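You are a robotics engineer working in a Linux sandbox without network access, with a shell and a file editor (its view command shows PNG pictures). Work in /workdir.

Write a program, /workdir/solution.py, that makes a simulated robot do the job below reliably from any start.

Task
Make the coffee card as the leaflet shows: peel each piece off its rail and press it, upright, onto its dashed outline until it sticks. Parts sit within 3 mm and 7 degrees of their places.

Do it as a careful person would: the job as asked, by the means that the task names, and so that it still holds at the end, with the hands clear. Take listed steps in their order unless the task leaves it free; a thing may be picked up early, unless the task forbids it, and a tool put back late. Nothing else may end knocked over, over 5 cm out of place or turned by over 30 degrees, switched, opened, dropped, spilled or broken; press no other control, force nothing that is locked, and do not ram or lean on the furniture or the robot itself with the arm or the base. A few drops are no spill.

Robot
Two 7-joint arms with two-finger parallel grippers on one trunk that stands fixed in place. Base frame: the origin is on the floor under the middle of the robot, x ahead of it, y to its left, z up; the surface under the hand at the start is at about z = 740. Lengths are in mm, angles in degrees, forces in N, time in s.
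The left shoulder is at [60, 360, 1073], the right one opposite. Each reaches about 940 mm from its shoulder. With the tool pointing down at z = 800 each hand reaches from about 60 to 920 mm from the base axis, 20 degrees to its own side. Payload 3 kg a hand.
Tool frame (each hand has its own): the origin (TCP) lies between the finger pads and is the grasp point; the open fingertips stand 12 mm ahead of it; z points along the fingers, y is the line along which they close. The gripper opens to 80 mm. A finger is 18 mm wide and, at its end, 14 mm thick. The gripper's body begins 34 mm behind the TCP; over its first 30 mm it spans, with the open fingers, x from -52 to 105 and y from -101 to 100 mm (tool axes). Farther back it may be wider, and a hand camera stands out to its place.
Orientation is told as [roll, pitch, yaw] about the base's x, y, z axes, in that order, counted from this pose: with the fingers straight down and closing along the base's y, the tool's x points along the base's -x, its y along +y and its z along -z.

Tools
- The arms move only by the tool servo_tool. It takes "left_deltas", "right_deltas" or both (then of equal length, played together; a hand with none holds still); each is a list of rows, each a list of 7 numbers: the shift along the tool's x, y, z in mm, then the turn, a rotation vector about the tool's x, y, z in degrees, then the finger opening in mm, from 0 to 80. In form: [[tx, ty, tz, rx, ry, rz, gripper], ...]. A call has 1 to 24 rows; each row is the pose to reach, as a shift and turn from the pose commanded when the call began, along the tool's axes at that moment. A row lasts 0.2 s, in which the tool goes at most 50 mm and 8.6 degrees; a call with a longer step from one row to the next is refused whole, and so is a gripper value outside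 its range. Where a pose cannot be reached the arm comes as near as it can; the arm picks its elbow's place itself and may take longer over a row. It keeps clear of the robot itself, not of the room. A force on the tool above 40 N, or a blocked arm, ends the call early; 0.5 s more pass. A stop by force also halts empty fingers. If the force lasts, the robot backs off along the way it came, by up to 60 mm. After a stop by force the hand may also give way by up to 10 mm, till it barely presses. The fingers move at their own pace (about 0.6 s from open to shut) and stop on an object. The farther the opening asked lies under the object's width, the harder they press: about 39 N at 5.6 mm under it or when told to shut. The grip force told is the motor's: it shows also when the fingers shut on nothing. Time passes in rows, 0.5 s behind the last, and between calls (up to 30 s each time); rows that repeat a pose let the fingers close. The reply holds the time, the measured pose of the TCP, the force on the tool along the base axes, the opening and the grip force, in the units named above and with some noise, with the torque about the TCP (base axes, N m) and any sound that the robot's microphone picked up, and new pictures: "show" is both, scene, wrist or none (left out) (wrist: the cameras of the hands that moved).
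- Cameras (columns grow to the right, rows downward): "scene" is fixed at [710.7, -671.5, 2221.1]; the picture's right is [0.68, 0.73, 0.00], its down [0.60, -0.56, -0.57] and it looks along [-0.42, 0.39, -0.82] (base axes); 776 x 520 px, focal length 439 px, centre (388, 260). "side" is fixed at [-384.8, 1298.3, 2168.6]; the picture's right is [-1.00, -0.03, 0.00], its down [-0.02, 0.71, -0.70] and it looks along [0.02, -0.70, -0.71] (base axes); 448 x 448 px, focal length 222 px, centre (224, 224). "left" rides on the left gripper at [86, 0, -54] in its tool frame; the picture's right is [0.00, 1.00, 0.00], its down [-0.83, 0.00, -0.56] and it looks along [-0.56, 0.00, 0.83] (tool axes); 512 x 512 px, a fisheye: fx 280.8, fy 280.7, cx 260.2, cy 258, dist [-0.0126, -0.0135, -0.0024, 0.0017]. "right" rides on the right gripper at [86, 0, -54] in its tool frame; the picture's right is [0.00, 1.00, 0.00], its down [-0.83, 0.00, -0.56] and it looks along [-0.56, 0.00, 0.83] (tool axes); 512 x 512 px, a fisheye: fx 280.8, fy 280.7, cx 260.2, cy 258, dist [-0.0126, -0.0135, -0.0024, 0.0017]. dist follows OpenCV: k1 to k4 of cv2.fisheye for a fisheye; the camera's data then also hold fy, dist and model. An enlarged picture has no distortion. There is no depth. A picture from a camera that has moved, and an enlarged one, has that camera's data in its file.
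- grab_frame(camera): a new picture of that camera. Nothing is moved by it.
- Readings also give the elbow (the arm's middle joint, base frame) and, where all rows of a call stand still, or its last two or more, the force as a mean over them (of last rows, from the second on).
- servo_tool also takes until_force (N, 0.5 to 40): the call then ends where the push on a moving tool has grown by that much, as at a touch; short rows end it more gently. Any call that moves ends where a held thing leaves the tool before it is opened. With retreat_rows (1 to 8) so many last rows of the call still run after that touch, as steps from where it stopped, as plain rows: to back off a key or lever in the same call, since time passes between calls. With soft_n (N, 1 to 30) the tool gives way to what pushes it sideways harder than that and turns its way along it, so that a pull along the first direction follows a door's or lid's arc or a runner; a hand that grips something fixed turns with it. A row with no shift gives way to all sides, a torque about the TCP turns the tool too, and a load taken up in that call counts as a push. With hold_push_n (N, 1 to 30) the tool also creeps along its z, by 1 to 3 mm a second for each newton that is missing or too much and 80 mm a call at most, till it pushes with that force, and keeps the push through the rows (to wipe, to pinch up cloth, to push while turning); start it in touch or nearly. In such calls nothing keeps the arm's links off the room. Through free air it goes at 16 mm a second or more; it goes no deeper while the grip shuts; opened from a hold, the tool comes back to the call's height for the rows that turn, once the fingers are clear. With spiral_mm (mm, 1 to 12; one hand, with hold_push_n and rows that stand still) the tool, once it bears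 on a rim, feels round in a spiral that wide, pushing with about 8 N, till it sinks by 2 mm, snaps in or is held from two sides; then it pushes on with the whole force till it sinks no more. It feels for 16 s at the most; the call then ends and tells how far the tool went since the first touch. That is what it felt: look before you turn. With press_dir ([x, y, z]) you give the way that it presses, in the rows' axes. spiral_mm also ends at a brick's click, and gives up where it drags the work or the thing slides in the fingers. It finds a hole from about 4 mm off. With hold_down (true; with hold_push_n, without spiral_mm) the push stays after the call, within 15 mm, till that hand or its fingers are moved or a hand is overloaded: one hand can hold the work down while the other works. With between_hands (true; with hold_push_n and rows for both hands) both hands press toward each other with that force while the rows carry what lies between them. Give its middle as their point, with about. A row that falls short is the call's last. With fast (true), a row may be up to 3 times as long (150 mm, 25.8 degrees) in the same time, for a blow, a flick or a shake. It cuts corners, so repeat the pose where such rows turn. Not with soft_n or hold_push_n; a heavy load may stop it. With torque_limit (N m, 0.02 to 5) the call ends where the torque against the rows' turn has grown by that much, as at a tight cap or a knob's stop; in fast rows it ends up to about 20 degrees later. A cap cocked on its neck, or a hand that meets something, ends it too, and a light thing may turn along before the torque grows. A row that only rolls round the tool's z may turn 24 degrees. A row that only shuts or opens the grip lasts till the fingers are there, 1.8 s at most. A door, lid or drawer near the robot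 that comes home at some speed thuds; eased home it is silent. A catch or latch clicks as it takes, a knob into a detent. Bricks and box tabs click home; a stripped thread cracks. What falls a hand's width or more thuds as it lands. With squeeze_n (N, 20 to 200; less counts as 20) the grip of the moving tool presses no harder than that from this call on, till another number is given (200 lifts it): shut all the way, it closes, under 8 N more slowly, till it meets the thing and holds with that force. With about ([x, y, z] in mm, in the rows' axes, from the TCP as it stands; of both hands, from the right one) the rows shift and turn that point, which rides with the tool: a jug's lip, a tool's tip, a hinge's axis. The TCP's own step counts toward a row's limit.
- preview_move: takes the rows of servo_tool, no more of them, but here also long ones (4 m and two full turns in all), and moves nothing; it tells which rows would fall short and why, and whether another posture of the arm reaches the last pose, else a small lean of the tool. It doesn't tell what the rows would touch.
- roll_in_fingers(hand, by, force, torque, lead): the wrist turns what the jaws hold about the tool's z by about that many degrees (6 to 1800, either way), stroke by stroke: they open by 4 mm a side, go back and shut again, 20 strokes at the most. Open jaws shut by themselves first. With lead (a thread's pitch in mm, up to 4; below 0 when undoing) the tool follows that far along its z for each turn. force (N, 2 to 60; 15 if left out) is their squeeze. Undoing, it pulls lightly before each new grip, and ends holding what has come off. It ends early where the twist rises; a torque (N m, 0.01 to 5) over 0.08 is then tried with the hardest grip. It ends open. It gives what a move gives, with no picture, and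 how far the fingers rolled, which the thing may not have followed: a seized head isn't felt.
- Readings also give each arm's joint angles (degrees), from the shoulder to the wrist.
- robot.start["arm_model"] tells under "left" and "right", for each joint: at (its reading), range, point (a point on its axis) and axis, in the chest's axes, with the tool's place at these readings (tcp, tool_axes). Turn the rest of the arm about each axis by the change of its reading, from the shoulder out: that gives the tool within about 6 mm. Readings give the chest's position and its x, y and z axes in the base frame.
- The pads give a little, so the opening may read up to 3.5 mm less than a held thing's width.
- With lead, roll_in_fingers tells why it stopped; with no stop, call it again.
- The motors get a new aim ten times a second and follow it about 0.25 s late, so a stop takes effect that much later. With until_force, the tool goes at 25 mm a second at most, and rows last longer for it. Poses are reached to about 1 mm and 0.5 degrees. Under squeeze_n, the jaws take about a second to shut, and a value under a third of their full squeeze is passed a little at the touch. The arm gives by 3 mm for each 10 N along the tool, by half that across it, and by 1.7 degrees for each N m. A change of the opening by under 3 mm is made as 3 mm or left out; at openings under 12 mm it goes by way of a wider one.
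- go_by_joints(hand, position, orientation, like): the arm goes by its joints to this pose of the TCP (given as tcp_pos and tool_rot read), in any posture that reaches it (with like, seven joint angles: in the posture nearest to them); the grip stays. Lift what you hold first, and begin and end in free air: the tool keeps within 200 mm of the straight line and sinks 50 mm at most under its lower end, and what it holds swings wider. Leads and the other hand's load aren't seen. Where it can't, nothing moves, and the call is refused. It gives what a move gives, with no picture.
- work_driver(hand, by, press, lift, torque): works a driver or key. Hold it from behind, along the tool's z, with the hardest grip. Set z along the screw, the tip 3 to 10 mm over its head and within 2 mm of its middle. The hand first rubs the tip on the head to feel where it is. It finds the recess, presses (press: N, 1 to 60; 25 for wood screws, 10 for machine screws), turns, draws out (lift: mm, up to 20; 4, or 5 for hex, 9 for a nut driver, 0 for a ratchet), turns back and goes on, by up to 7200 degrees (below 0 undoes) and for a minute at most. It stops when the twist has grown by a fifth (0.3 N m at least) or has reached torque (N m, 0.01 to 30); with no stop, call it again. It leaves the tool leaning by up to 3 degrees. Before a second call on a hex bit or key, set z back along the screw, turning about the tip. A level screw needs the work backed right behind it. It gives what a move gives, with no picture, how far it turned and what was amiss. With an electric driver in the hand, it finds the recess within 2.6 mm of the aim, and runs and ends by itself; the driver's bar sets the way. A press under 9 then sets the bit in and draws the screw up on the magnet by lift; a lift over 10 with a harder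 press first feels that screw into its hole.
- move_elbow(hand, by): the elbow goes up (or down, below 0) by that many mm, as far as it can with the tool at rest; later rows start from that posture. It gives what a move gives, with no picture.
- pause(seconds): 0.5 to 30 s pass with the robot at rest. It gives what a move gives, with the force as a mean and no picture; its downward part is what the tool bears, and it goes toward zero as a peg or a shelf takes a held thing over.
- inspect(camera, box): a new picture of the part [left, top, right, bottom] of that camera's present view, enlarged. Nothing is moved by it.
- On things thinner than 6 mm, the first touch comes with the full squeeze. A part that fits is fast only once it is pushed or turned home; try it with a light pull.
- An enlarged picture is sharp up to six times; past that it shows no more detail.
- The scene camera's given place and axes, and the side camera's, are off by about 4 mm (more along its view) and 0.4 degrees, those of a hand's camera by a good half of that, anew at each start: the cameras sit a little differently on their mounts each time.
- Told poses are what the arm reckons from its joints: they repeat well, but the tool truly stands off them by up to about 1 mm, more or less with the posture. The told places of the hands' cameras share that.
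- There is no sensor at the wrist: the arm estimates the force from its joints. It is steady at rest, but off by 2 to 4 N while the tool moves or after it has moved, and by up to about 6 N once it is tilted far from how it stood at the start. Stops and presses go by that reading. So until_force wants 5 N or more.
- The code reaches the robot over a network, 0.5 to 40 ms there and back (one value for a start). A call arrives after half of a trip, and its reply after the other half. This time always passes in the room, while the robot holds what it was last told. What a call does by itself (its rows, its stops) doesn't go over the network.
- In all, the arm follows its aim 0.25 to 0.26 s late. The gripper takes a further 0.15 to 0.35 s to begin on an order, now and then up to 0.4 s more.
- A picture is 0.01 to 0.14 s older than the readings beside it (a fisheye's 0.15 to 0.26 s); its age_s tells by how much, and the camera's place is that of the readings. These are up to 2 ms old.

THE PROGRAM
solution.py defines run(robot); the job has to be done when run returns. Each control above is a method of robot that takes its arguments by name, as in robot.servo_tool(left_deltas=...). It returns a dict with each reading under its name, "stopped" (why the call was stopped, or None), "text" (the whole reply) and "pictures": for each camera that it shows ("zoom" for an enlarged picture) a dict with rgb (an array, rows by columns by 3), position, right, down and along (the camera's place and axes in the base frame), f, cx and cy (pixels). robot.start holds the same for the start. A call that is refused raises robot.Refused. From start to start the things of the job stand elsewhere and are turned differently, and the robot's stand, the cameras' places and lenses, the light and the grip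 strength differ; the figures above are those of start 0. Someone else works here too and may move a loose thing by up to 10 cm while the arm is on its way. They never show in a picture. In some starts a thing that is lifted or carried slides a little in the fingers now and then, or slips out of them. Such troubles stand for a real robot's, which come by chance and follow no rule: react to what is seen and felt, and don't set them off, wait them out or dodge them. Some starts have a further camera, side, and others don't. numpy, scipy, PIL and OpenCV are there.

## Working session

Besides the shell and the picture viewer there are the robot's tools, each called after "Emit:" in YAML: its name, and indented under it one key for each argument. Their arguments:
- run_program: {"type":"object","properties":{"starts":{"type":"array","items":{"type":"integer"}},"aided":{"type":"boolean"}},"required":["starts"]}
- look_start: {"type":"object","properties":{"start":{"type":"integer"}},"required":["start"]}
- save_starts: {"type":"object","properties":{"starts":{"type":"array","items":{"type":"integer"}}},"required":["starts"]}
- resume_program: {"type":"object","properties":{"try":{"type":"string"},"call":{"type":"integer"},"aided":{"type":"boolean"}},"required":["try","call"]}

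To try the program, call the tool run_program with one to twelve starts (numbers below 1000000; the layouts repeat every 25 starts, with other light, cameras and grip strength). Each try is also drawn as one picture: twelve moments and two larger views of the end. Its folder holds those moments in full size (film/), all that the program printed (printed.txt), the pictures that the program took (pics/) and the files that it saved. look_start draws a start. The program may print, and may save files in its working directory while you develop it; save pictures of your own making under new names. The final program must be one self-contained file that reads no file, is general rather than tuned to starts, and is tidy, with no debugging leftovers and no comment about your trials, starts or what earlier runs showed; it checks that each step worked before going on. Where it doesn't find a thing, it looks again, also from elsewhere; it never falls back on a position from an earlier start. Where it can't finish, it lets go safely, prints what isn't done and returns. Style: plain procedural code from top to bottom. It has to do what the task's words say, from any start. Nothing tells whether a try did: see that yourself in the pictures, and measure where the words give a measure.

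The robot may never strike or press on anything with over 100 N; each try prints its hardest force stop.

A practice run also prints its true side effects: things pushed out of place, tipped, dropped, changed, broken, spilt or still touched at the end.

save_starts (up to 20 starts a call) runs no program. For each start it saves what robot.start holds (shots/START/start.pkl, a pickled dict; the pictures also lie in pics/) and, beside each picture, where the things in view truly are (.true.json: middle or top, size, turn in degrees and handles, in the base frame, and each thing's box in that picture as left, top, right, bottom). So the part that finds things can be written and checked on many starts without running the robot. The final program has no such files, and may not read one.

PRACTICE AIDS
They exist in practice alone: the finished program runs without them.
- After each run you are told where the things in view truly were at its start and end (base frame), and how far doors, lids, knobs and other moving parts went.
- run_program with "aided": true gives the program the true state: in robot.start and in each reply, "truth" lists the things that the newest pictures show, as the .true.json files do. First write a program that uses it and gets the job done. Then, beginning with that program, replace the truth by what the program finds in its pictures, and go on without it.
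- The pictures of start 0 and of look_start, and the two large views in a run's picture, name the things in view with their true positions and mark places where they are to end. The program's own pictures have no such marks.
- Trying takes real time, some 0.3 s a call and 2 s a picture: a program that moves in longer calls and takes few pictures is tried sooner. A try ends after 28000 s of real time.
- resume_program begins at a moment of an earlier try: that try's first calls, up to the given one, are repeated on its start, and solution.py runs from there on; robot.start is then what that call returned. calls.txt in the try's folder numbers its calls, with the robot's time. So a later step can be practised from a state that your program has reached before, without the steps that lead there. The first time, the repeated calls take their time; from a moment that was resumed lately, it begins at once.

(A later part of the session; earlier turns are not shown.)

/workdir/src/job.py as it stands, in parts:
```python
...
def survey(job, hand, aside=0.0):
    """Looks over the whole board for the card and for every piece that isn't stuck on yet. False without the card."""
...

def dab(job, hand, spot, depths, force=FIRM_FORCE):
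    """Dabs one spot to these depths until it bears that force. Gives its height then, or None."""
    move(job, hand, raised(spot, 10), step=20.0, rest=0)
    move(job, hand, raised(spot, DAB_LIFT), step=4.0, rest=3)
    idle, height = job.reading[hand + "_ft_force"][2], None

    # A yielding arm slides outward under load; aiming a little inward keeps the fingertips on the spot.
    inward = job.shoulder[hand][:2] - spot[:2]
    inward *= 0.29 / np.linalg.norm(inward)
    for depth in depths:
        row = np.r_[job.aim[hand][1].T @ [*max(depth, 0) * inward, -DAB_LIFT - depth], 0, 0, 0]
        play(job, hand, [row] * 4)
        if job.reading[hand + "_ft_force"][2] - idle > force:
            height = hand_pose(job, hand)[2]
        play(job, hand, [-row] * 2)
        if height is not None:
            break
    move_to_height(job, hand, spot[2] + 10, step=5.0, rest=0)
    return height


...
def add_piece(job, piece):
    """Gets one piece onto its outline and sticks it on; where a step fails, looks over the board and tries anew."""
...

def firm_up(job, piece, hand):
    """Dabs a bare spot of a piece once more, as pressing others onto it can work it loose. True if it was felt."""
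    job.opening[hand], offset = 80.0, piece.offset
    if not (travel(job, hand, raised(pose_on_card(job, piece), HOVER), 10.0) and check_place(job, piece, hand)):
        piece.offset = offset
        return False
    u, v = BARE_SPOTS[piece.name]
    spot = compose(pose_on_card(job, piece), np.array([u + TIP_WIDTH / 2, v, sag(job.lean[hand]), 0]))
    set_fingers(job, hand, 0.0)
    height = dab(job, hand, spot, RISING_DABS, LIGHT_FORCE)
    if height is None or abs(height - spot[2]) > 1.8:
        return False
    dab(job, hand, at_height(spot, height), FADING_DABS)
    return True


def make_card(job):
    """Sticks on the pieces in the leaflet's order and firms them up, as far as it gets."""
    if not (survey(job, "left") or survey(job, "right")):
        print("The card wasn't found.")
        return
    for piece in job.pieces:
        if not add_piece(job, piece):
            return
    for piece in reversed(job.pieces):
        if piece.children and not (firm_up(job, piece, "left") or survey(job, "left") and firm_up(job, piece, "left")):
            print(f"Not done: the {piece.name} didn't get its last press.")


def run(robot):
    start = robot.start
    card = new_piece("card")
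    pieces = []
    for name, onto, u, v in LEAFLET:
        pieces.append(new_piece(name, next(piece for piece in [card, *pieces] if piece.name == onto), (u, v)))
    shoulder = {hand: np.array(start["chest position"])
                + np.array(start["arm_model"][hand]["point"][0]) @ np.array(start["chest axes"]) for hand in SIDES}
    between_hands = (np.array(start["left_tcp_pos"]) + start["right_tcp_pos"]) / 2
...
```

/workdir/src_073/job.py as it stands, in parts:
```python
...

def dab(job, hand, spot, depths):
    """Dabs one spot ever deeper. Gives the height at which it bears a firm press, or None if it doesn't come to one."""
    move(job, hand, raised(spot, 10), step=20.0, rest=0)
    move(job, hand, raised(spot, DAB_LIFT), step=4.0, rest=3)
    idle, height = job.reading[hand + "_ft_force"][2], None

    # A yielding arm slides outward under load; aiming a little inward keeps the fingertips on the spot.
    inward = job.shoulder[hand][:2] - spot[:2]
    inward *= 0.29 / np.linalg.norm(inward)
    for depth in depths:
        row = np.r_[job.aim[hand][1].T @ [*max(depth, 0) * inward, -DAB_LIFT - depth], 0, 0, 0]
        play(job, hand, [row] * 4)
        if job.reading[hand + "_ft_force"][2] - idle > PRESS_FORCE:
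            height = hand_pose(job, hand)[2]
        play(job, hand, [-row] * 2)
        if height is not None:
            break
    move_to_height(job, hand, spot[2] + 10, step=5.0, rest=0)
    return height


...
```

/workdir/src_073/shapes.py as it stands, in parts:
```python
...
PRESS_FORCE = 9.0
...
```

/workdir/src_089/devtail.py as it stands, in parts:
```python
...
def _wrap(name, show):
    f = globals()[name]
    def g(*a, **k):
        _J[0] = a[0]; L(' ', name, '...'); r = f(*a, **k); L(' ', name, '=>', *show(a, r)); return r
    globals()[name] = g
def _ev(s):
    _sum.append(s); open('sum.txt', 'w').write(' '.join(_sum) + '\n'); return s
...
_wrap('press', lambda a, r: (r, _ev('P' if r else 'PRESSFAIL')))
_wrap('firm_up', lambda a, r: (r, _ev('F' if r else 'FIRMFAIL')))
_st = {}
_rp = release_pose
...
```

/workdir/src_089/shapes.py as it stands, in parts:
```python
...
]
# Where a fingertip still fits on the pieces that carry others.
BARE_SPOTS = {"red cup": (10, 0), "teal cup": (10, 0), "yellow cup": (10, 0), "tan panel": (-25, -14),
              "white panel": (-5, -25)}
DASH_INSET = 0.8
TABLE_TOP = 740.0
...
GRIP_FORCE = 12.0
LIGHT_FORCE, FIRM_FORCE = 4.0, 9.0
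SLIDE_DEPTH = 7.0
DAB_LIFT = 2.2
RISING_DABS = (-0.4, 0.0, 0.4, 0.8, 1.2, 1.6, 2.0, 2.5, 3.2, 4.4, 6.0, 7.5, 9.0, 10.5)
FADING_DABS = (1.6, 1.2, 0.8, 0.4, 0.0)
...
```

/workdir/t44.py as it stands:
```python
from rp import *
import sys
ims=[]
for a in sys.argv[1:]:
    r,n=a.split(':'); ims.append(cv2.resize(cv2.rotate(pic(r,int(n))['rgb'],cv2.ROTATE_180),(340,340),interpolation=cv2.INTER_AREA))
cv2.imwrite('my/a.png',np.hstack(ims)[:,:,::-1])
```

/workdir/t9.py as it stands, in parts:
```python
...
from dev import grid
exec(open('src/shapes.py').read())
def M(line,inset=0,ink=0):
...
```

```bash
cd /workdir && cat runs/090_start32/sum.txt runs/090_start28/sum.txt; python3 t44.py 090_start32:56 090_start28:45 090_start28:44
```

```text
S 
white panel l/0/0 -0.3,0.1,0.1 P -0.5,0.2,-0.2 
tan panel l/0/0 -0.3,-0.3,-0.0 P -0.3,-0.2,0.0 
yellow cup l/0/0 0.2,-0.2,0.2 P 0.1,-0.3,0.1 
teal cup l/0/0 0.4,-0.1,0.1 P 0.4,-0.1,0.2 
red cup l/0/0 0.2,0.2,-0.3 P 0.3,0.3,-0.3 
banner l/0/0 -0.7,0.3,0.2 P -0.5,0.4,0.0 
oval l/0/0 -0.3,-0.1,0.4 P -0.2,-0.1,0.2 
steam l/90/0 0.1,0.3,0.3 P 0.0,0.4,0.4 
steam l/90/2 SLID(-0.4,-1.0,-6) 0.2,0.5,0.3 P 0.3,0.4,0.2 
steam r/90/0> 
steam l/90/0 slope(0,0)NOFIT@56 PICKFAIL S 
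steam l/90/0 PICKFAIL S 
steam l/0/0 -0.7,-0.3,-1.7 P -0.7,-0.3,-1.7 
heart r/-180/0> 
heart l/0/0 -0.5,0.5,-0.8 P -0.5,0.5,-0.7 
heart r/90/7 0.4,0.2,1.0 P 0.4,0.2,0.8 
heart r/90/10 -0.2,-0.0,0.2 P -0.5,0.0,0.1 0.6,0.1,-0.2 F 0.3,-0.0,0.3 F 0.3,-0.4,0.0 F 0.3,-0.5,0.0 F -0.9,0.3,-0.2 F -0.7,0.1,-0.2 0.2,-0.6,-0.1 0.3,-0.3,0.2 0.3,-0.0,0.2 0.2,0.3,-0.4 -0.0,0.5,-0.0 -0.3,-0.1,0.4 -0.0,0.6,0.3 0.4,0.6,0.4 -0.5,-0.3,-1.7 -0.5,0.6,-1.0 0.4,0.3,1.5 -0.4,0.0,0.6 S -1.0,0.1,-0.3 -1.2,-0.6,-0.2 0.4,-0.3,0.2 0.4,-0.0,0.2 0.4,0.2,-0.3 -0.0,0.4,0.0 -0.2,-0.1,0.4 -0.0,0.5,0.3 0.7,0.6,0.5 -0.3,-0.3,-1.6 -0.5,0.5,-1.1 0.4,0.2,1.4 -0.4,0.0,0.5
S 
white panel l/0/0 0.2,0.5,-0.0 P 0.1,0.5,-0.1 
tan panel l/0/0 0.2,0.0,-0.0 P -1.2,-0.3,0.1 
yellow cup r/-180/0 -0.2,-0.1,0.1 P -0.2,0.0,0.2 
teal cup r/-180/0 0.9,0.1,-0.3 P 0.9,0.1,-0.3 
red cup r/-180/0 0.6,-0.4,0.2 P 0.7,-0.4,0.2 
banner l/0/0 -0.4,-0.5,0.0 P -0.3,-0.7,-0.2 
oval l/0/0 -0.8,-0.1,0.2 P -0.7,-0.1,0.3 
steam r/90/0> 
steam l/90/0 slope(-0,0)NOFIT@45 PICKFAIL S 
steam l/90/0 0.2,-0.8,0.4 P 0.2,-0.8,0.3 
steam r/90/0 0.1,0.2,-0.1 P 0.0,0.2,-0.2 
steam r/90/0 -0.3,0.3,-0.4 P -0.2,0.4,-0.3 
heart r/-180/0 0.6,0.1,0.2 P 0.6,0.2,0.1 
heart r/-180/0 0.0,0.7,0.8 P 0.0,0.7,0.7 
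heart r/-180/0 0.5,0.6,-0.1 P 0.5,0.6,-0.4 0.4,-0.4,0.2 F 0.8,0.1,-0.5 F -0.3,-0.1,0.1 F -0.1,-0.0,-0.0 F 0.0,0.6,-0.1 F 0.0,0.7,-0.0 -0.2,0.2,-0.0 -0.3,0.1,0.2 0.8,0.1,-0.4 0.5,-0.3,0.1 0.0,-0.7,-0.3 -0.8,-0.1,0.2 0.3,-0.6,0.4 0.0,0.4,0.0 -0.2,0.5,0.1 0.5,0.2,1.2 -0.1,0.7,1.7 0.5,0.6,0.9 S -0.0,0.8,-0.0 -0.2,0.3,0.0 -0.3,0.1,0.3 0.7,0.1,-0.4 0.4,-0.4,0.3 -0.0,-0.6,-0.2 -5.4,-0.1,0.4 0.3,-0.8,0.6 0.1,0.3,-0.0 -0.3,0.4,-0.2 0.5,0.2,1.2 -0.1,0.7,1.8 0.5,0.7,1.0
```

View /workdir/my/a.png

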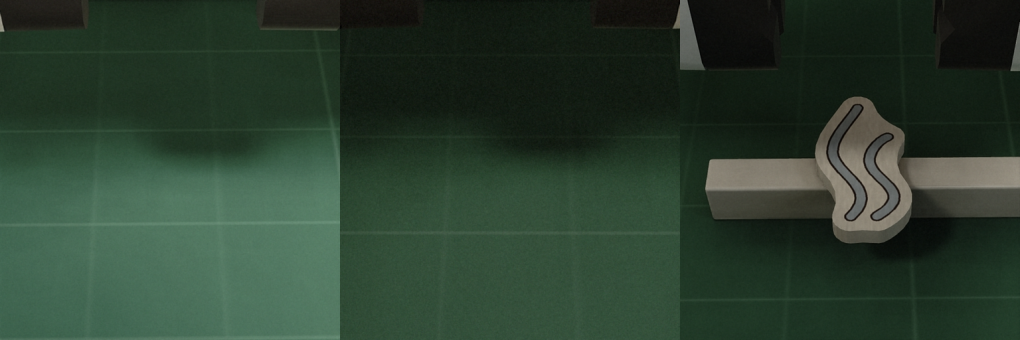

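```bash
cd /workdir && grep -n "90/0>" runs/090_start28/log.txt; n=$(grep -n "90/0>" runs/090_start28/log.txt | head -1 | cut -d: -f1); sed -n "$n,+70p" runs/090_start28/log.txt | awk '/fit .* pic/{k=$4 $5 $6; if(k==last){held=$0; next}; last=k} {if(held!=""){print held; held=""}; print}' | cut -c1-170 | head -48
```

```text
742:steam r/90/0>
steam r/90/0>
 706.6          l 15 [461.3, 480.0, 1002.1, 0.2] err [1.3, -0.0, 1.4, 0.2] F [-2.1, -0.4, -0.4] gap 60.0 0.0  
 710.2          r 15 [731.3, -161.6, 783.2, -0.6] err [0.8, -1.4, -0.5, 0.1] F [-2.5, 0.0, 0.3] gap 21.3 0.1  
 710.2   pick_up ...
 710.2     fit steam pic 44 [0.97] [729.01, -161.53, 762.2, -90.08] dz 3.1 guess [730.51, -160.12, 759.1, -90.72] t 0.2
 711.2          r 1 [730.0, -162.3, 771.5, -0.1] err [0.9, -0.7, -0.6, -0.0] F [-2.1, 0.0, 0.7] gap 21.3 0.1  
 712.1          r 2 [730.4, -162.3, 764.1, -0.1] err [1.1, -0.5, -0.0, -0.0] F [-2.6, -1.3, 0.8] gap 21.3 0.0  
 714.0          r 16 [730.2, -162.3, 759.1, -0.1] err [0.6, -0.4, 14.0, -0.0] F [-3.1, -0.7, 2.1] gap 21.3 0.0 stopped in row 7 (right hand): TOUCH 
 714.8          r 1 [729.6, -161.7, 759.1, -0.1] err [0.5, -0.1, -0.2, -0.0] F [-2.5, -0.8, 1.1] gap 21.3 0.0  
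 715.7          r 2 [729.6, -161.7, 759.1, -0.1] err [0.5, -0.1, -0.2, -0.0] F [-2.5, -0.8, 1.2] gap 17.4 0.0  
 717.1          r 2 [729.6, -161.7, 759.1, -0.1] err [0.5, -0.1, -0.2, -0.0] F [-2.6, -0.8, 1.3] gap 13.5 37.5 stopped in row 2 (right hand): the held thing left the tool
 718.3          r 3 [729.5, -161.6, 762.8, -0.1] err [0.3, 0.0, -0.3, -0.0] F [-2.8, -0.4, 0.4] gap 13.5 37.6  
 719.4          r 3 [729.3, -161.6, 783.5, -0.1] err [0.0, 0.0, -0.6, -0.0] F [-1.3, -1.2, 0.1] gap 13.5 37.8  
 719.4   pick_up => [-0.51, 0.17, 3.0, -89.98] mat 751.1 
 722.0          r 10 [623.6, -39.1, 783.8, -0.1] err [-0.2, -0.1, -0.3, -0.0] F [-2.5, -0.2, 0.9] gap 13.5 37.6  
 727.3          r 24 [624.4, -38.7, 751.7, -0.1] err [0.6, 0.3, 0.1, -0.0] F [-1.9, -0.1, 1.2] gap 13.5 37.6  
 728.4          r 2 [624.3, -38.9, 751.0, -0.1] err [0.5, 0.1, -0.6, -0.0] F [-1.8, -0.1, 1.4] gap 21.3 0.1  
 730.4          r 7 [624.1, -38.6, 784.2, -0.1] err [0.2, 0.3, 0.1, -0.0] F [-1.6, -0.7, 0.0] gap 21.3 0.1  
 730.4   choose ...
 730.4   choose => 
steam l/90/0
 733.9          r 14 [459.8, -479.8, 1001.0, -0.2] err [-0.4, 0.2, -0.1, -0.2] F [-2.6, -1.4, 0.0] gap 21.3 0.1  
 738.1          l 18 [625.4, -37.1, 783.3, 0.1] err [1.5, 1.5, -0.8, 0.2] F [-1.1, -0.2, -1.6] gap 21.0 0.0  
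 739.4          l 4 [623.6, -38.7, 784.5, 0.1] err [-0.3, -0.1, 0.4, 0.2] F [-0.9, 0.3, -1.1] gap 21.0 0.0  
 739.4   pick_up ...
 739.4     fit steam pic 45 [0.14] [630.13, -44.3, 762.97, -103.16] dz 4.27 guess [623.91, -38.53, 758.7, -90.08] t 0.2
 739.4     fit steam pic 45 [0.12] [630.6, -43.4, 762.22, -108.98] dz 3.52 guess [623.91, -38.53, 758.7, -90.08] t 0.2
 739.4     fit steam pic 45 [0.13] [630.45, -44.97, 764.33, -107.36] dz 5.63 guess [623.91, -38.53, 758.7, -90.08] t 0.2
 739.4     fit steam pic 45 [0.13] [626.81, -44.94, 764.21, -109.95] dz 5.51 guess [623.91, -38.53, 758.7, -90.08] t 0.2
 739.4     fit steam pic 45 [0.11] [633.03, -49.72, 758.34, -107.24] dz -0.36 guess [623.91, -38.53, 758.7, -90.08] t 0.2
 739.4     fit steam pic 45 [0.12] [629.47, -44.19, 763.64, -102.94] dz 4.94 guess [623.91, -38.53, 758.7, -90.08] t 0.2
 739.4     fit steam pic 45 [0.11] [629.18, -45.14, 764.18, -108.45] dz 5.48 guess [623.91, -38.53, 758.7, -90.08] t 0.2
 739.4     fit steam pic 45 [0.15] [632.89, -45.32, 759.51, -107.92] dz 0.81 guess [623.91, -38.53, 758.7, -90.08] t 0.2
 739.4     fit steam pic 45 [0.13] [632.72, -46.89, 752.9, -104.85] dz -5.8 guess [623.91, -38.53, 758.7, -90.08] t 0.2
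 739.4     fit steam pic 45 [0.14] [631.3, -44.35, 762.38, -102.02] dz 3.68 guess [623.91, -38.53, 758.7, -90.08] t 0.2
 739.4     fit steam pic 45 [0.13] [633.34, -45.2, 761.2, -107.96] dz 2.5 guess [623.91, -38.53, 758.7, -90.08] t 0.2
 739.4     fit steam pic 45 [0.13] [637.0, -50.55, 753.88, -107.45] dz -4.82 guess [623.91, -38.53, 758.7, -90.08] t 0.2
 739.4     fit steam pic 45 [0.14] [633.16, -44.75, 760.95, -104.64] dz 2.25 guess [623.91, -38.53, 758.7, -90.08] t 0.2
 739.4     fit steam pic 45 [0.14] [632.52, -44.52, 761.23, -102.58] dz 2.53 guess [623.91, -38.53, 758.7, -90.08] t 0.2
 739.4     fit steam pic 45 [0.13] [630.97, -44.34, 762.43, -102.64] dz 3.73 guess [623.91, -38.53, 758.7, -90.08] t 0.2
 739.4     fit steam pic 45 [0.14] [632.46, -44.41, 761.09, -101.61] dz 2.39 guess [623.91, -38.53, 758.7, -90.08] t 0.2
 739.4     fit steam pic 45 [0.13] [630.05, -44.17, 763.57, -102.34] dz 4.87 guess [623.91, -38.53, 758.7, -90.08] t 0.2
 739.4     fit steam pic 45 [0.14] [629.99, -44.16, 763.62, -102.16] dz 4.92 guess [623.91, -38.53, 758.7, -90.08] t 0.2
 739.4     fit steam pic 45 [0.13] [631.26, -44.37, 762.12, -102.62] dz 3.42 guess [623.91, -38.53, 758.7, -90.08] t 0.2
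 739.4     fit steam pic 45 [0.14] [629.9, -44.15, 763.71, -102.15] dz 5.01 guess [623.91, -38.53, 758.7, -90.08] t 0.2
 739.4     fit steam pic 45 [0.13] [631.27, -44.39, 762.11, -102.79] dz 3.41 guess [623.91, -38.53, 758.7, -90.08] t 0.2
 739.4     fit steam pic 45 [0.13] [631.93, -44.57, 761.16, -103.35] dz 2.46 guess [623.91, -38.53, 758.7, -90.08] t 0.2
 739.4     fit steam pic 45 [0.15] [631.1, -45.18, 761.31, -108.21] dz 2.61 guess [623.91, -38.53, 758.7, -90.08] t 0.2
```

```bash
cd /workdir && for r in 090_start28 090_start32; do n=$(grep -n "90/0>" runs/$r/log.txt | head -1 | cut -d: -f1); sed -n "$n,+220p" runs/$r/log.txt | grep -v "fit steam pic \(45\|56\)" | awk '/fit .* pic/{k=$4 $5 $6; if(k==last){held=$0; next}; last=k} {if(held!=""){print held; held=""}; print}' | cut -c1-170 | sed -n '8,62p' | grep -v "choose\|fit heart" ; echo; done; grep -c "held thing left" runs/090*/log.txt
```

```text
 714.0          r 16 [730.2, -162.3, 759.1, -0.1] err [0.6, -0.4, 14.0, -0.0] F [-3.1, -0.7, 2.1] gap 21.3 0.0 stopped in row 7 (right hand): TOUCH 
 714.8          r 1 [729.6, -161.7, 759.1, -0.1] err [0.5, -0.1, -0.2, -0.0] F [-2.5, -0.8, 1.1] gap 21.3 0.0  
 715.7          r 2 [729.6, -161.7, 759.1, -0.1] err [0.5, -0.1, -0.2, -0.0] F [-2.5, -0.8, 1.2] gap 17.4 0.0  
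 717.1          r 2 [729.6, -161.7, 759.1, -0.1] err [0.5, -0.1, -0.2, -0.0] F [-2.6, -0.8, 1.3] gap 13.5 37.5 stopped in row 2 (right hand): the held thing left the tool
 718.3          r 3 [729.5, -161.6, 762.8, -0.1] err [0.3, 0.0, -0.3, -0.0] F [-2.8, -0.4, 0.4] gap 13.5 37.6  
 719.4          r 3 [729.3, -161.6, 783.5, -0.1] err [0.0, 0.0, -0.6, -0.0] F [-1.3, -1.2, 0.1] gap 13.5 37.8  
 719.4   pick_up => [-0.51, 0.17, 3.0, -89.98] mat 751.1 
 722.0          r 10 [623.6, -39.1, 783.8, -0.1] err [-0.2, -0.1, -0.3, -0.0] F [-2.5, -0.2, 0.9] gap 13.5 37.6  
 727.3          r 24 [624.4, -38.7, 751.7, -0.1] err [0.6, 0.3, 0.1, -0.0] F [-1.9, -0.1, 1.2] gap 13.5 37.6  
 728.4          r 2 [624.3, -38.9, 751.0, -0.1] err [0.5, 0.1, -0.6, -0.0] F [-1.8, -0.1, 1.4] gap 21.3 0.1  
 730.4          r 7 [624.1, -38.6, 784.2, -0.1] err [0.2, 0.3, 0.1, -0.0] F [-1.6, -0.7, 0.0] gap 21.3 0.1  
steam l/90/0
 733.9          r 14 [459.8, -479.8, 1001.0, -0.2] err [-0.4, 0.2, -0.1, -0.2] F [-2.6, -1.4, 0.0] gap 21.3 0.1  
 738.1          l 18 [625.4, -37.1, 783.3, 0.1] err [1.5, 1.5, -0.8, 0.2] F [-1.1, -0.2, -1.6] gap 21.0 0.0  
 739.4          l 4 [623.6, -38.7, 784.5, 0.1] err [-0.3, -0.1, 0.4, 0.2] F [-0.9, 0.3, -1.1] gap 21.0 0.0  
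 739.4   pick_up ...
 739.4     lying None [-0.0, 0.0] slope(-0,0)NOFIT@45
 739.4   pick_up => None mat 750.7 PICKFAIL
 745.8          l 2 [623.6, -38.7, 784.5, 0.1] err [-0.3, -0.1, 0.4, 0.2] F [-0.8, 0.3, -1.2] gap 21.0 0.1  
 746.9          l 3 [623.6, -38.7, 784.5, 0.1] err [-0.2, -0.0, 0.8, 0.2] F [-0.8, 0.3, -1.2] gap 21.0 0.0  
 746.9   survey ...
 749.7          l 11 [711.3, 9.2, 1060.4, 0.1] err [0.3, -0.3, -0.3, 0.1] F [-0.1, 0.0, -2.0] gap 21.0 0.1  
 749.7     fit card pic 52 [0.75, 0.48] [729.24, 10.39, 753.1, -90.13] dz 1.4 guess [729.38, 9.52, 751.7, -90.0] t 1.1
 749.7     fit steam pic 52 [0.98, 0.94, 0.94, 0.48, 0.47, 0.46, 0.35, 0.34, 0.28] [630.63, -114.62, 758.2, -87.87] dz -3.5 guess [729.38, 9.52, 761.7, -90.0] t 1.7
 749.7   survey => True S [729.38, 9.52, 750.7, -90.0] {'heart': 3, 'steam': 3}
steam l/90/0
 757.4          l 11 [630.7, -113.8, 783.6, 2.2] err [0.1, -0.4, -0.1, 0.1] F [-0.8, -0.8, -1.4] gap 21.0 0.1  
 757.4   pick_up ...
 757.4     fit steam pic 53 [1.0] [629.86, -115.87, 753.83, -87.34] dz -4.87 guess [630.59, -113.44, 758.7, -87.87] t 0.2
 758.5          l 2 [627.5, -115.9, 767.0, 2.7] err [0.1, -0.0, 0.3, 0.0] F [-1.1, 0.6, -0.4] gap 21.0 0.0  
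 759.5          l 2 [627.0, -116.4, 758.6, 2.7] err [-0.4, -0.5, -0.1, 0.0] F [-0.9, 0.4, -0.2] gap 21.0 0.0  
 762.2          l 12 [626.9, -116.3, 750.8, 2.7] err [-0.4, -0.3, 6.1, 0.0] F [-0.6, -0.5, -1.0] gap 21.0 0.0 stopped in row 11 (left hand): TOUCH 
 762.9          l 1 [630.4, -115.7, 751.3, 2.7] err [0.5, 0.2, 0.3, 0.0] F [-1.2, -1.0, -1.7] gap 21.0 0.0  
 763.9          l 2 [630.3, -115.7, 751.2, 2.7] err [0.4, 0.2, 0.2, 0.0] F [-1.2, -1.0, -1.7] gap 16.8 0.1  
 764.8          l 2 [630.3, -115.7, 751.2, 2.7] err [0.4, 0.2, 0.2, 0.0] F [-1.2, -1.0, -1.7] gap 13.5 38.1  
 765.3          l 3 [630.3, -115.7, 751.2, 2.7] err [0.3, 0.1, -3.6, 0.0] F [-1.1, -1.0, -1.8] gap 13.5 37.9 stopped in row 1 (left hand): the held thing left the tool 
 766.9          l 5 [630.2, -115.9, 783.5, 2.7] err [0.1, -0.1, -0.2, 0.0] F [-1.4, -1.3, -1.8] gap 13.5 37.7  
 766.9   pick_up => [-0.42, -0.11, 2.6, -90.04] mat 750.7 
 766.9   line_up ...
 770.0          l 13 [751.4, 78.6, 779.1, 0.4] err [-0.2, 0.3, -0.6, 0.4] F [-0.7, -0.6, -1.1] gap 13.5 38.0  
 770.0     fit steam pic 54 [0.81] [750.82, 79.21, 781.7, -93.55] dz 0.0 guess [751.0, 78.45, 781.7, -89.64] t 0.1
 770.0     fit steam pic 54 [0.87, 0.38, 0.28] [750.82, 79.2, 781.7, -93.53] dz 0.0 guess [751.0, 78.45, 781.7, -89.64] t 0.2
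 770.0     held steam pic 54 shift [-0.18, 0.76, 0.0, -3.92] now [-0.6, 0.65, 2.6, -93.95]
 770.0     fit tan panel pic 54 [0.8] [758.37, 10.74, 753.7, -90.12] dz 0.0 guess [759.81, 11.51, 753.7, -90.0] t 0.2
 770.0     fit tan panel pic 54 [0.8, 0.58, 0.53] [758.37, 10.74, 753.7, -90.12] dz 0.0 guess [759.81, 11.51, 753.7, -90.0] t 0.4
 770.0   line_up => [-0.6, 0.65, 2.6, -93.95] 
 770.0   lay_down ...
 771.8          l 2 [751.0, 77.5, 768.7, 3.9] err [0.5, 0.7, 0.0, 0.1] F [-0.4, 0.1, -0.8] gap 13.5 37.9  
 773.4          l 5 [750.2, 76.9, 757.8, 3.8] err [-0.3, 0.1, -0.4, -0.0] F [-0.6, 0.1, -1.4] gap 13.5 37.9  
 773.4     fit steam pic 55 [0.82] [750.03, 77.37, 760.4, -90.03] dz 0.0 guess [749.58, 77.47, 760.4, -90.15] t 0.1

 834.1          r 16 [729.4, -120.1, 759.2, -0.1] err [-0.1, -0.5, 14.2, -0.1] F [1.0, -0.5, -2.2] gap 21.1 0.1 stopped in row 8 (right hand): TOUCH 
 834.8          r 1 [729.4, -120.0, 759.2, -0.1] err [0.2, -0.5, -0.2, -0.1] F [0.8, -0.7, -1.9] gap 20.8 0.1  
 835.7          r 2 [728.7, -119.4, 759.0, -0.1] err [-0.5, 0.1, -0.4, -0.1] F [0.7, -0.4, -3.0] gap 17.9 0.1  
 837.3          r 2 [728.7, -119.9, 759.1, -0.1] err [-0.4, -0.4, -0.3, -0.1] F [0.3, 0.5, -2.9] gap 13.5 26.2 stopped in row 2 (right hand): the held thing left the tool
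 838.5          r 3 [729.1, -119.8, 763.0, -0.1] err [-0.1, -0.2, -0.2, -0.1] F [0.7, 0.1, -1.0] gap 13.5 25.3  
 839.6          r 3 [728.6, -120.1, 783.5, -0.1] err [-0.6, -0.4, -0.7, -0.1] F [1.5, 0.1, -4.0] gap 13.5 26.1  
 839.6   pick_up => [0.39, 0.43, 3.1, -89.86] mat 751.2 
 842.9          r 14 [622.7, 109.8, 784.9, -0.1] err [0.1, 0.2, 0.7, -0.4] F [2.5, -1.5, -1.5] gap 13.5 25.8  
 848.2          r 24 [622.9, 109.9, 751.3, -0.1] err [0.3, 0.3, -0.4, -0.4] F [1.7, 0.6, -0.6] gap 13.5 24.7  
 849.3          r 2 [622.9, 109.9, 751.3, -0.1] err [0.3, 0.3, -0.4, -0.4] F [1.8, 0.6, -0.5] gap 21.3 0.1  
 851.2          r 7 [622.8, 110.0, 784.5, -0.1] err [0.1, 0.3, 0.3, -0.4] F [0.7, -0.8, -2.1] gap 21.3 0.1  
steam l/90/0
 855.4          r 18 [458.4, -479.9, 1000.2, -0.1] err [-1.7, -0.1, -1.0, -0.1] F [0.5, 0.3, 0.0] gap 21.3 0.1  
 858.9          l 15 [621.9, 109.4, 784.5, -0.3] err [-1.4, -0.9, 0.3, -0.3] F [0.2, 0.5, -0.1] gap 21.1 0.0  
 858.9   pick_up ...
 858.9     lying None [0.0, 0.0] slope(0,0)NOFIT@56
 858.9   pick_up => None mat 750.99 PICKFAIL
 869.0          l 2 [621.9, 109.6, 784.5, -0.3] err [-1.4, -0.7, 0.3, -0.3] F [0.2, 0.4, 0.0] gap 21.1 0.0  
 870.2          l 3 [621.9, 109.6, 784.5, -0.3] err [-1.0, -0.5, 0.5, -0.3] F [0.1, 0.5, -0.1] gap 21.1 0.0  
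 870.2   survey ...
 872.9          l 11 [708.1, 158.3, 1060.7, -0.3] err [-0.7, -0.3, -0.3, -0.3] F [0.7, -0.8, -0.8] gap 21.1 0.1  
 872.9     fit card pic 63 [0.85, 0.46] [728.03, 160.51, 752.48, -89.62] dz 0.5 guess [729.36, 160.57, 751.99, -90.0] t 1.4
 872.9     fit steam pic 63 [0.97, 0.96, 0.95, 0.45, 0.38, 0.35, 0.33, 0.32, 0.32] [749.9, 134.39, 758.49, -89.33] dz -3.5 guess [729.36, 160.57, 761.99, -90.0] t 2.0
 872.9   survey => True S [729.36, 160.57, 750.99, -90.0] {'steam': 1, 'heart': 3}
steam l/90/0
 881.3          l 11 [654.3, 41.3, 784.3, -28.3] err [-1.2, 0.2, 0.3, -0.3] F [0.6, -0.1, 0.9] gap 21.1 0.1  
 881.3   pick_up ...
 881.3     fit steam pic 64 [1.0] [656.02, 39.37, 753.84, -117.18] dz -5.15 guess [655.52, 41.15, 758.99, -118.03] t 0.2
 882.4          l 2 [652.9, 40.3, 767.2, -27.5] err [-0.6, -0.5, 0.2, -0.3] F [1.7, 0.4, 0.3] gap 21.1 0.0  
 883.4          l 2 [653.2, 40.0, 758.9, -27.5] err [-0.2, -0.7, -0.1, -0.3] F [-0.1, 0.6, 2.1] gap 21.1 0.2  
 884.6          l 12 [653.1, 39.9, 758.9, -27.5] err [-0.2, -0.5, 13.9, -0.3] F [0.9, 0.0, 0.7] gap 21.1 0.0 stopped in row 4 (left hand): TOUCH 
 885.6          l 2 [649.9, 43.3, 759.0, -27.5] err [0.2, 0.3, -0.1, -0.3] F [0.9, -0.7, -0.2] gap 21.1 0.0  
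 886.5          l 2 [649.9, 43.3, 759.1, -27.5] err [0.2, 0.3, 0.0, -0.3] F [0.9, -0.7, -0.2] gap 16.9 0.2  
 887.4          l 2 [649.9, 43.3, 759.1, -27.5] err [0.2, 0.3, 0.0, -0.3] F [0.9, -0.6, -0.2] gap 13.0 0.0  
 887.4   pick_up => None mat 750.99 PICKFAIL
 888.7          l 2 [649.9, 43.3, 759.1, -27.5] err [0.2, 0.3, 0.0, -0.3] F [0.9, -0.6, -0.2] gap 21.1 0.1  
 890.4          l 6 [649.9, 43.7, 783.6, -27.5] err [0.2, 0.6, -0.4, -0.3] F [0.0, -0.6, 0.3] gap 21.1 0.0  
 890.4   survey ...
 893.1          l 11 [709.5, 160.6, 1061.1, -0.1] err [0.1, 0.1, 0.1, -0.1] F [0.4, -0.7, 1.4] gap 21.1 0.0  
 894.8          l 5 [709.2, 220.5, 1060.8, -0.1] err [-0.3, -0.1, -0.3, 0.0] F [1.0, -0.2, 0.0] gap 21.1 0.1  
 894.8     fit card pic 71 [0.85, 0.46] [727.94, 160.17, 753.39, -89.61] dz 1.41 guess [728.03, 160.34, 751.99, -89.75] t 1.4
 894.8     fit steam pic 71 [0.97, 0.94, 0.92, 0.44, 0.39, 0.39, 0.32, 0.32, 0.31] [749.59, 226.91, 758.49, -89.76] dz -3.5 guess [728.03, 160.34, 761.99, -89.75] t 1.9
 894.8   survey => True S [728.03, 160.34, 750.99, -89.75] {'steam': 1, 'heart': 3}
steam l/0/0
 904.3          l 18 [656.0, 41.8, 784.1, -118.6] err [0.5, 0.1, 0.1, -0.1] F [0.4, -0.4, 0.8] gap 35.9 0.0  
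 904.3   pick_up ...
 904.3     fit steam pic 72 [1.0] [655.8, 39.0, 753.55, -116.94] dz -5.44 guess [655.58, 41.67, 758.99, -118.47] t 0.2

runs/090_start26/log.txt:3
runs/090_start28/log.txt:4
runs/090_start32/log.txt:4
runs/090_start37/log.txt:3
```

```bash
cd /workdir && python3 - <<'E'
import re
s=open('src/job.py').read()
a=s.index('def firm_up'); b=s.index('def run(robot)')
s=s[:a]+'''def make_card(job):
    """Sticks on the pieces in the leaflet's order, as far as it gets."""
    if not (survey(job, "left") or survey(job, "right")):
        print("The card wasn't found.")
        return
    for piece in job.pieces:
        if not add_piece(job, piece):
            return


'''+s[b:]
s=s.replace("def dab(job, hand, spot, depths, force=FIRM_FORCE):\n    \"\"\"Dabs one spot to these depths until it bears that force. Gives its height then, or None.\"\"\"","def dab(job, hand, spot, depths):\n    \"\"\"Dabs one spot to these depths until it bears the pressing force. Gives its height then, or None.\"\"\"")
s=s.replace("- idle > force:","- idle > PRESS_FORCE:")
open('src/job.py','w').write(s)
s=open('src/shapes.py').read()
s=s.replace("LIGHT_FORCE, FIRM_FORCE = 4.0, 9.0","PRESS_FORCE = 2.5")
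a=s.index("# Where a fingertip still fits"); b=s.index("DASH_INSET = ")
s=s[:a]+s[b:]
s=s.replace("(-0.4, 0.0, 0.4, 0.8, 1.2, 1.6, 2.0, 2.5, 3.2, 4.4, 6.0, 7.5, 9.0, 10.5)","(-0.4, 0.0, 0.4, 0.8, 1.2, 1.6, 2.0, 2.5, 3.0, 3.6, 4.3, 5.0, 6.0, 7.0)")
open('src/shapes.py','w').write(s)
s=open('src/devtail.py').read()
s=s.replace("_wrap('firm_up', lambda a, r: (r, _ev('F' if r else 'FIRMFAIL')))\n","")
open('src/devtail.py','w').write(s)
E
sh build.sh devtail blowtail
```

```text
(no output)
```

Emit:
run_program:
  starts: [25,27,29,30,33,35]

```text
start 25: the program ran to its end; ended at 899 s after 687 calls; force stops 0; side effects: none; picture: runs/094_start25/film.png
truly, at the start (base frame, mm): tan ribbed panel middle [680.0, 285.0, 760.0], turned -90.0 degrees; white lower panel middle [585.0, 285.0, 760.0], turned -90.0 degrees; red cup cutout middle [595.0, -165.0, 761.0], turned -90.0 degrees; steam cutout middle [680.0, -166.0, 761.0], turned -90.0 degrees; small heart cutout middle [760.0, -165.0, 761.0], turned -90.0 degrees; teal cup cutout middle [595.0, -220.0, 761.0], turned -90.0 degrees; steam cutout middle [680.0, -221.0, 761.0], turned -90.0 degrees; small heart cutout middle [760.0, -220.0, 761.0], turned -90.0 degrees; yellow cup cutout middle [595.0, -110.0, 761.0], turned -90.0 degrees; steam cutout middle [680.0, -111.0, 761.0], turned -90.0 degrees; small heart cutout middle [760.0, -110.0, 761.0], turned -90.0 degrees; oval coffee label middle [770.0, 330.0, 761.0], turned -90.0 degrees; pink greeting banner middle [770.0, 240.0, 761.0], turned -90.0 degrees; green project board middle [680.0, 60.0, 749.0], turned -90.0 degrees; large brown card middle [680.0, 60.0, 751.0], turned -90.0 degrees
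truly, at the end (base frame, mm): tan ribbed panel middle [710.0, 23.0, 753.0], turned -90.0 degrees; white lower panel middle [649.0, 22.0, 753.0], turned -90.0 degrees; red cup cutout middle [655.0, 89.0, 755.0], turned -90.0 degrees; steam cutout middle [700.0, -4.0, 755.0], turned -90.0 degrees; small heart cutout middle [654.0, -4.0, 758.0], turned -90.0 degrees; teal cup cutout middle [654.0, -6.0, 755.0], turned -90.0 degrees; steam cutout middle [700.0, -41.0, 755.0], turned -90.0 degrees; small heart cutout middle [654.0, -41.0, 758.0], turned -89.0 degrees; yellow cup cutout middle [654.0, -43.0, 755.0], turned -90.0 degrees; steam cutout middle [701.0, 89.0, 755.0], turned -89.0 degrees; small heart cutout middle [654.0, 90.0, 758.0], turned -90.0 degrees; oval coffee label middle [654.0, 41.0, 755.0], turned -90.0 degrees; pink greeting banner middle [721.0, 42.0, 755.0], turned -90.0 degrees; large brown card middle [680.0, 22.0, 751.0], turned -90.0 degrees; green project board middle [680.0, 22.0, 749.0], turned -90.0 degrees; coffee card leaflet middle [971.0, 118.0, 873.0], turned -91.0 degrees
board [  2. -38.] slips 0:0.7 1:0.5 2:0.1 3:0.0 4:0.2 5:0.4 6:0.1 7:0.1 8:0.2 9:0.2 10:0.0 11:0.0 12:0.0
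S S

start 27: the program ran to its end; ended at 922 s after 728 calls; force stops 0; side effects: none; picture: runs/094_start27/film.png
truly, at the start (base frame, mm): tan ribbed panel middle [680.0, 285.0, 760.0], turned -90.0 degrees; white lower panel middle [585.0, 285.0, 760.0], turned -90.0 degrees; red cup cutout middle [595.0, -165.0, 761.0], turned -90.0 degrees; steam cutout middle [680.0, -166.0, 761.0], turned -90.0 degrees; teal cup cutout middle [595.0, -220.0, 761.0], turned -90.0 degrees; steam cutout middle [680.0, -221.0, 761.0], turned -90.0 degrees; yellow cup cutout middle [595.0, -110.0, 761.0], turned -90.0 degrees; steam cutout middle [680.0, -111.0, 761.0], turned -90.0 degrees; oval coffee label middle [770.0, 330.0, 761.0], turned -90.0 degrees; pink greeting banner middle [770.0, 240.0, 761.0], turned -90.0 degrees; large brown card middle [680.0, 60.0, 751.0], turned -90.0 degrees; green project board middle [680.0, 60.0, 749.0], turned -90.0 degrees
truly, at the end (base frame, mm): tan ribbed panel middle [708.0, 25.0, 753.0], turned -91.0 degrees; white lower panel middle [648.0, 24.0, 753.0], turned -90.0 degrees; red cup cutout middle [653.0, 89.0, 755.0], turned -90.0 degrees; steam cutout middle [700.0, 0.0, 755.0], turned -91.0 degrees; small heart cutout middle [652.0, -2.0, 758.0], turned -89.0 degrees; teal cup cutout middle [653.0, -4.0, 755.0], turned -90.0 degrees; steam cutout middle [698.0, -39.0, 755.0], turned -90.0 degrees; small heart cutout middle [652.0, -38.0, 758.0], turned -90.0 degrees; yellow cup cutout middle [652.0, -40.0, 755.0], turned -91.0 degrees; steam cutout middle [699.0, 91.0, 755.0], turned -90.0 degrees; small heart cutout middle [652.0, 91.0, 758.0], turned -88.0 degrees; oval coffee label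 middle [653.0, 43.0, 755.0], turned -90.0 degrees; pink greeting banner middle [720.0, 45.0, 755.0], turned -90.0 degrees; large brown card middle [678.0, 24.0, 751.0], turned -90.0 degrees; green project board middle [679.0, 23.0, 749.0], turned -90.0 degrees; coffee card leaflet middle [955.0, 133.0, 873.0], turned -92.0 degrees
board [ -0. -38.] slips 0:0.3 1:0.3 2:0.1 3:0.1 4:0.1 5:0.1 6:0.0 7:0.0 8:0.1 9:0.0 10:0.0 11:0.0 12:0.0
S S

start 29: the program ran to its end; ended at 1030 s after 801 calls; force stops 0; side effects: none; picture: runs/094_start29/film.png
truly, at the start (base frame, mm): tan ribbed panel middle [730.0, 285.0, 760.0], turned -90.0 degrees; white lower panel middle [635.0, 285.0, 760.0], turned -90.0 degrees; red cup cutout middle [645.0, -165.0, 761.0], turned -90.0 degrees; steam cutout middle [730.0, -165.0, 761.0], turned -90.0 degrees; teal cup cutout middle [645.0, -220.0, 761.0], turned -90.0 degrees; steam cutout middle [730.0, -220.0, 761.0], turned -90.0 degrees; yellow cup cutout middle [645.0, -110.0, 761.0], turned -90.0 degrees; steam cutout middle [730.0, -110.0, 761.0], turned -90.0 degrees; oval coffee label middle [820.0, 330.0, 761.0], turned -90.0 degrees; pink greeting banner middle [820.0, 240.0, 761.0], turned -90.0 degrees; large brown card middle [730.0, 60.0, 751.0], turned -90.0 degrees; green project board middle [730.0, 60.0, 749.0], turned -90.0 degrees
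truly, at the end (base frame, mm): tan ribbed panel middle [760.0, 25.0, 753.0], turned -91.0 degrees; white lower panel middle [699.0, 26.0, 753.0], turned -91.0 degrees; red cup cutout middle [706.0, 92.0, 755.0], turned -91.0 degrees; steam cutout middle [751.0, -1.0, 755.0], turned -91.0 degrees; small heart cutout middle [704.0, 0.0, 758.0], turned -90.0 degrees; teal cup cutout middle [705.0, -2.0, 755.0], turned -91.0 degrees; steam cutout middle [749.0, -39.0, 755.0], turned -91.0 degrees; small heart cutout middle [703.0, -38.0, 758.0], turned -90.0 degrees; yellow cup cutout middle [704.0, -39.0, 755.0], turned -91.0 degrees; steam cutout middle [751.0, 92.0, 755.0], turned -90.0 degrees; small heart cutout middle [705.0, 95.0, 758.0], turned -91.0 degrees; oval coffee label middle [704.0, 46.0, 755.0], turned -91.0 degrees; pink greeting banner middle [771.0, 45.0, 755.0], turned -91.0 degrees; large brown card middle [729.0, 26.0, 751.0], turned -91.0 degrees; green project board middle [730.0, 25.0, 749.0], turned -91.0 degrees; coffee card leaflet middle [1025.0, 39.0, 873.0], turned -90.0 degrees
board [ -1. -35.] slips 0:0.3 1:0.0 2:0.1 3:0.2 4:0.1 5:0.1 6:0.1 7:0.1 8:0.0 9:0.1 10:0.0 11:0.0 12:0.0
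S HELD? SLID(1.2,1.7,5) HELD? S

start 30: the program ran to its end; ended at 947 s after 748 calls; force stops 0; side effects: none; picture: runs/094_start30/film.png
truly, at the start (base frame, mm): tan ribbed panel middle [680.0, 285.0, 760.0], turned -90.0 degrees; white lower panel middle [585.0, 285.0, 760.0], turned -90.0 degrees; red cup cutout middle [595.0, -165.0, 761.0], turned -90.0 degrees; steam cutout middle [680.0, -166.0, 761.0], turned -90.0 degrees; small heart cutout middle [760.0, -165.0, 761.0], turned -90.0 degrees; teal cup cutout middle [595.0, -220.0, 761.0], turned -90.0 degrees; steam cutout middle [680.0, -221.0, 761.0], turned -90.0 degrees; small heart cutout middle [760.0, -220.0, 761.0], turned -90.0 degrees; yellow cup cutout middle [595.0, -110.0, 761.0], turned -90.0 degrees; steam cutout middle [680.0, -111.0, 761.0], turned -90.0 degrees; small heart cutout middle [760.0, -110.0, 761.0], turned -90.0 degrees; oval coffee label middle [770.0, 330.0, 761.0], turned -90.0 degrees; pink greeting banner middle [770.0, 240.0, 761.0], turned -90.0 degrees; large brown card middle [680.0, 60.0, 751.0], turned -90.0 degrees; green project board middle [680.0, 60.0, 749.0], turned -90.0 degrees
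truly, at the end (base frame, mm): tan ribbed panel middle [710.0, 30.0, 753.0], turned -90.0 degrees; white lower panel middle [648.0, 30.0, 753.0], turned -90.0 degrees; red cup cutout middle [654.0, 95.0, 755.0], turned -90.0 degrees; steam cutout middle [701.0, 4.0, 755.0], turned -90.0 degrees; small heart cutout middle [653.0, 3.0, 758.0], turned -89.0 degrees; teal cup cutout middle [654.0, 1.0, 755.0], turned -90.0 degrees; steam cutout middle [701.0, -33.0, 755.0], turned -90.0 degrees; small heart cutout middle [653.0, -34.0, 758.0], turned -90.0 degrees; yellow cup cutout middle [654.0, -36.0, 755.0], turned -90.0 degrees; steam cutout middle [701.0, 96.0, 755.0], turned -90.0 degrees; small heart cutout middle [654.0, 97.0, 758.0], turned -90.0 degrees; oval coffee label middle [654.0, 48.0, 755.0], turned -90.0 degrees; pink greeting banner middle [721.0, 50.0, 755.0], turned -90.0 degrees; large brown card middle [679.0, 29.0, 751.0], turned -90.0 degrees; green project board middle [679.0, 28.0, 749.0], turned -90.0 degrees; coffee card leaflet middle [966.0, 75.0, 873.0], turned -88.0 degrees
board [ -1. -32.] slips 0:0.4 1:0.4 2:0.2 3:0.1 4:0.0 5:0.1 6:0.1 7:0.2 8:0.1 9:0.0 10:0.0 11:0.0 12:0.0
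S SLID(-1.0,-0.3,-6) S

start 33: the program ran to its end; ended at 950 s after 753 calls; force stops 0; side effects: none; picture: runs/094_start33/film.png
truly, at the start (base frame, mm): tan ribbed panel middle [680.0, 285.0, 760.0], turned -90.0 degrees; white lower panel middle [585.0, 285.0, 760.0], turned -90.0 degrees; red cup cutout middle [595.0, -165.0, 761.0], turned -90.0 degrees; steam cutout middle [680.0, -166.0, 761.0], turned -90.0 degrees; small heart cutout middle [760.0, -165.0, 761.0], turned -90.0 degrees; teal cup cutout middle [595.0, -220.0, 761.0], turned -90.0 degrees; steam cutout middle [680.0, -221.0, 761.0], turned -90.0 degrees; small heart cutout middle [760.0, -220.0, 761.0], turned -90.0 degrees; yellow cup cutout middle [595.0, -110.0, 761.0], turned -90.0 degrees; steam cutout middle [680.0, -111.0, 761.0], turned -90.0 degrees; small heart cutout middle [760.0, -110.0, 761.0], turned -90.0 degrees; oval coffee label middle [770.0, 330.0, 761.0], turned -90.0 degrees; pink greeting banner middle [770.0, 240.0, 761.0], turned -90.0 degrees; large brown card middle [680.0, 60.0, 751.0], turned -90.0 degrees; green project board middle [680.0, 60.0, 749.0], turned -90.0 degrees
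truly, at the end (base frame, mm): tan ribbed panel middle [708.0, 20.0, 753.0], turned -89.0 degrees; white lower panel middle [647.0, 20.0, 753.0], turned -90.0 degrees; red cup cutout middle [651.0, 86.0, 755.0], turned -90.0 degrees; steam cutout middle [699.0, -6.0, 755.0], turned -89.0 degrees; small heart cutout middle [652.0, -7.0, 758.0], turned -90.0 degrees; teal cup cutout middle [653.0, -8.0, 755.0], turned -90.0 degrees; steam cutout middle [700.0, -43.0, 755.0], turned -90.0 degrees; small heart cutout middle [653.0, -43.0, 758.0], turned -89.0 degrees; yellow cup cutout middle [653.0, -45.0, 755.0], turned -90.0 degrees; steam cutout middle [700.0, 86.0, 755.0], turned -89.0 degrees; small heart cutout middle [650.0, 87.0, 758.0], turned -87.0 degrees; oval coffee label middle [651.0, 40.0, 755.0], turned -90.0 degrees; pink greeting banner middle [720.0, 40.0, 755.0], turned -89.0 degrees; large brown card middle [678.0, 20.0, 751.0], turned -90.0 degrees; green project board middle [678.0, 20.0, 749.0], turned -90.0 degrees; coffee card leaflet middle [957.0, 73.0, 873.0], turned -89.0 degrees
board [ -0. -39.] slips 0:0.7 1:0.9 2:0.2 3:0.0 4:0.1 5:0.2 6:0.0 7:0.1 8:0.1 9:0.0 10:0.0 11:0.0 12:0.0
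S SLID(-2.9,0.0,1) SLID(0.1,-1.4,-7) S

start 35: the program ran to its end; ended at 946 s after 747 calls; force stops 0; side effects: none; picture: runs/094_start35/film.png
truly, at the start (base frame, mm): tan ribbed panel middle [680.0, 335.0, 760.0], turned -90.0 degrees; white lower panel middle [585.0, 335.0, 760.0], turned -90.0 degrees; red cup cutout middle [595.0, -115.0, 761.0], turned -90.0 degrees; steam cutout middle [680.0, -116.0, 761.0], turned -90.0 degrees; small heart cutout middle [760.0, -115.0, 761.0], turned -90.0 degrees; teal cup cutout middle [595.0, -170.0, 761.0], turned -90.0 degrees; steam cutout middle [680.0, -171.0, 761.0], turned -90.0 degrees; small heart cutout middle [760.0, -170.0, 761.0], turned -90.0 degrees; yellow cup cutout middle [595.0, -60.0, 761.0], turned -90.0 degrees; steam cutout middle [680.0, -61.0, 761.0], turned -90.0 degrees; small heart cutout middle [760.0, -60.0, 761.0], turned -90.0 degrees; oval coffee label middle [770.0, 380.0, 761.0], turned -90.0 degrees; pink greeting banner middle [770.0, 290.0, 761.0], turned -90.0 degrees; large brown card middle [680.0, 110.0, 751.0], turned -90.0 degrees; green project board middle [680.0, 110.0, 749.0], turned -90.0 degrees
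truly, at the end (base frame, mm): tan ribbed panel middle [710.0, 75.0, 753.0], turned -90.0 degrees; white lower panel middle [649.0, 75.0, 753.0], turned -90.0 degrees; red cup cutout middle [656.0, 140.0, 755.0], turned -90.0 degrees; steam cutout middle [701.0, 48.0, 755.0], turned -90.0 degrees; small heart cutout middle [654.0, 49.0, 758.0], turned -90.0 degrees; teal cup cutout middle [655.0, 47.0, 755.0], turned -90.0 degrees; steam cutout middle [701.0, 12.0, 755.0], turned -90.0 degrees; small heart cutout middle [655.0, 12.0, 758.0], turned -90.0 degrees; yellow cup cutout middle [655.0, 10.0, 755.0], turned -90.0 degrees; steam cutout middle [701.0, 142.0, 755.0], turned -90.0 degrees; small heart cutout middle [655.0, 142.0, 758.0], turned -90.0 degrees; oval coffee label middle [655.0, 94.0, 755.0], turned -90.0 degrees; pink greeting banner middle [722.0, 95.0, 755.0], turned -89.0 degrees; large brown card middle [680.0, 75.0, 751.0], turned -90.0 degrees; green project board middle [681.0, 76.0, 749.0], turned -90.0 degrees; coffee card leaflet middle [960.0, 97.0, 873.0], turned -90.0 degrees
board [  1. -34.] slips 0:0.4 1:0.2 2:0.1 3:0.1 4:0.0 5:0.2 6:0.1 7:0.2 8:0.1 9:0.1 10:0.0 11:0.0 12:0.0
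S S
```

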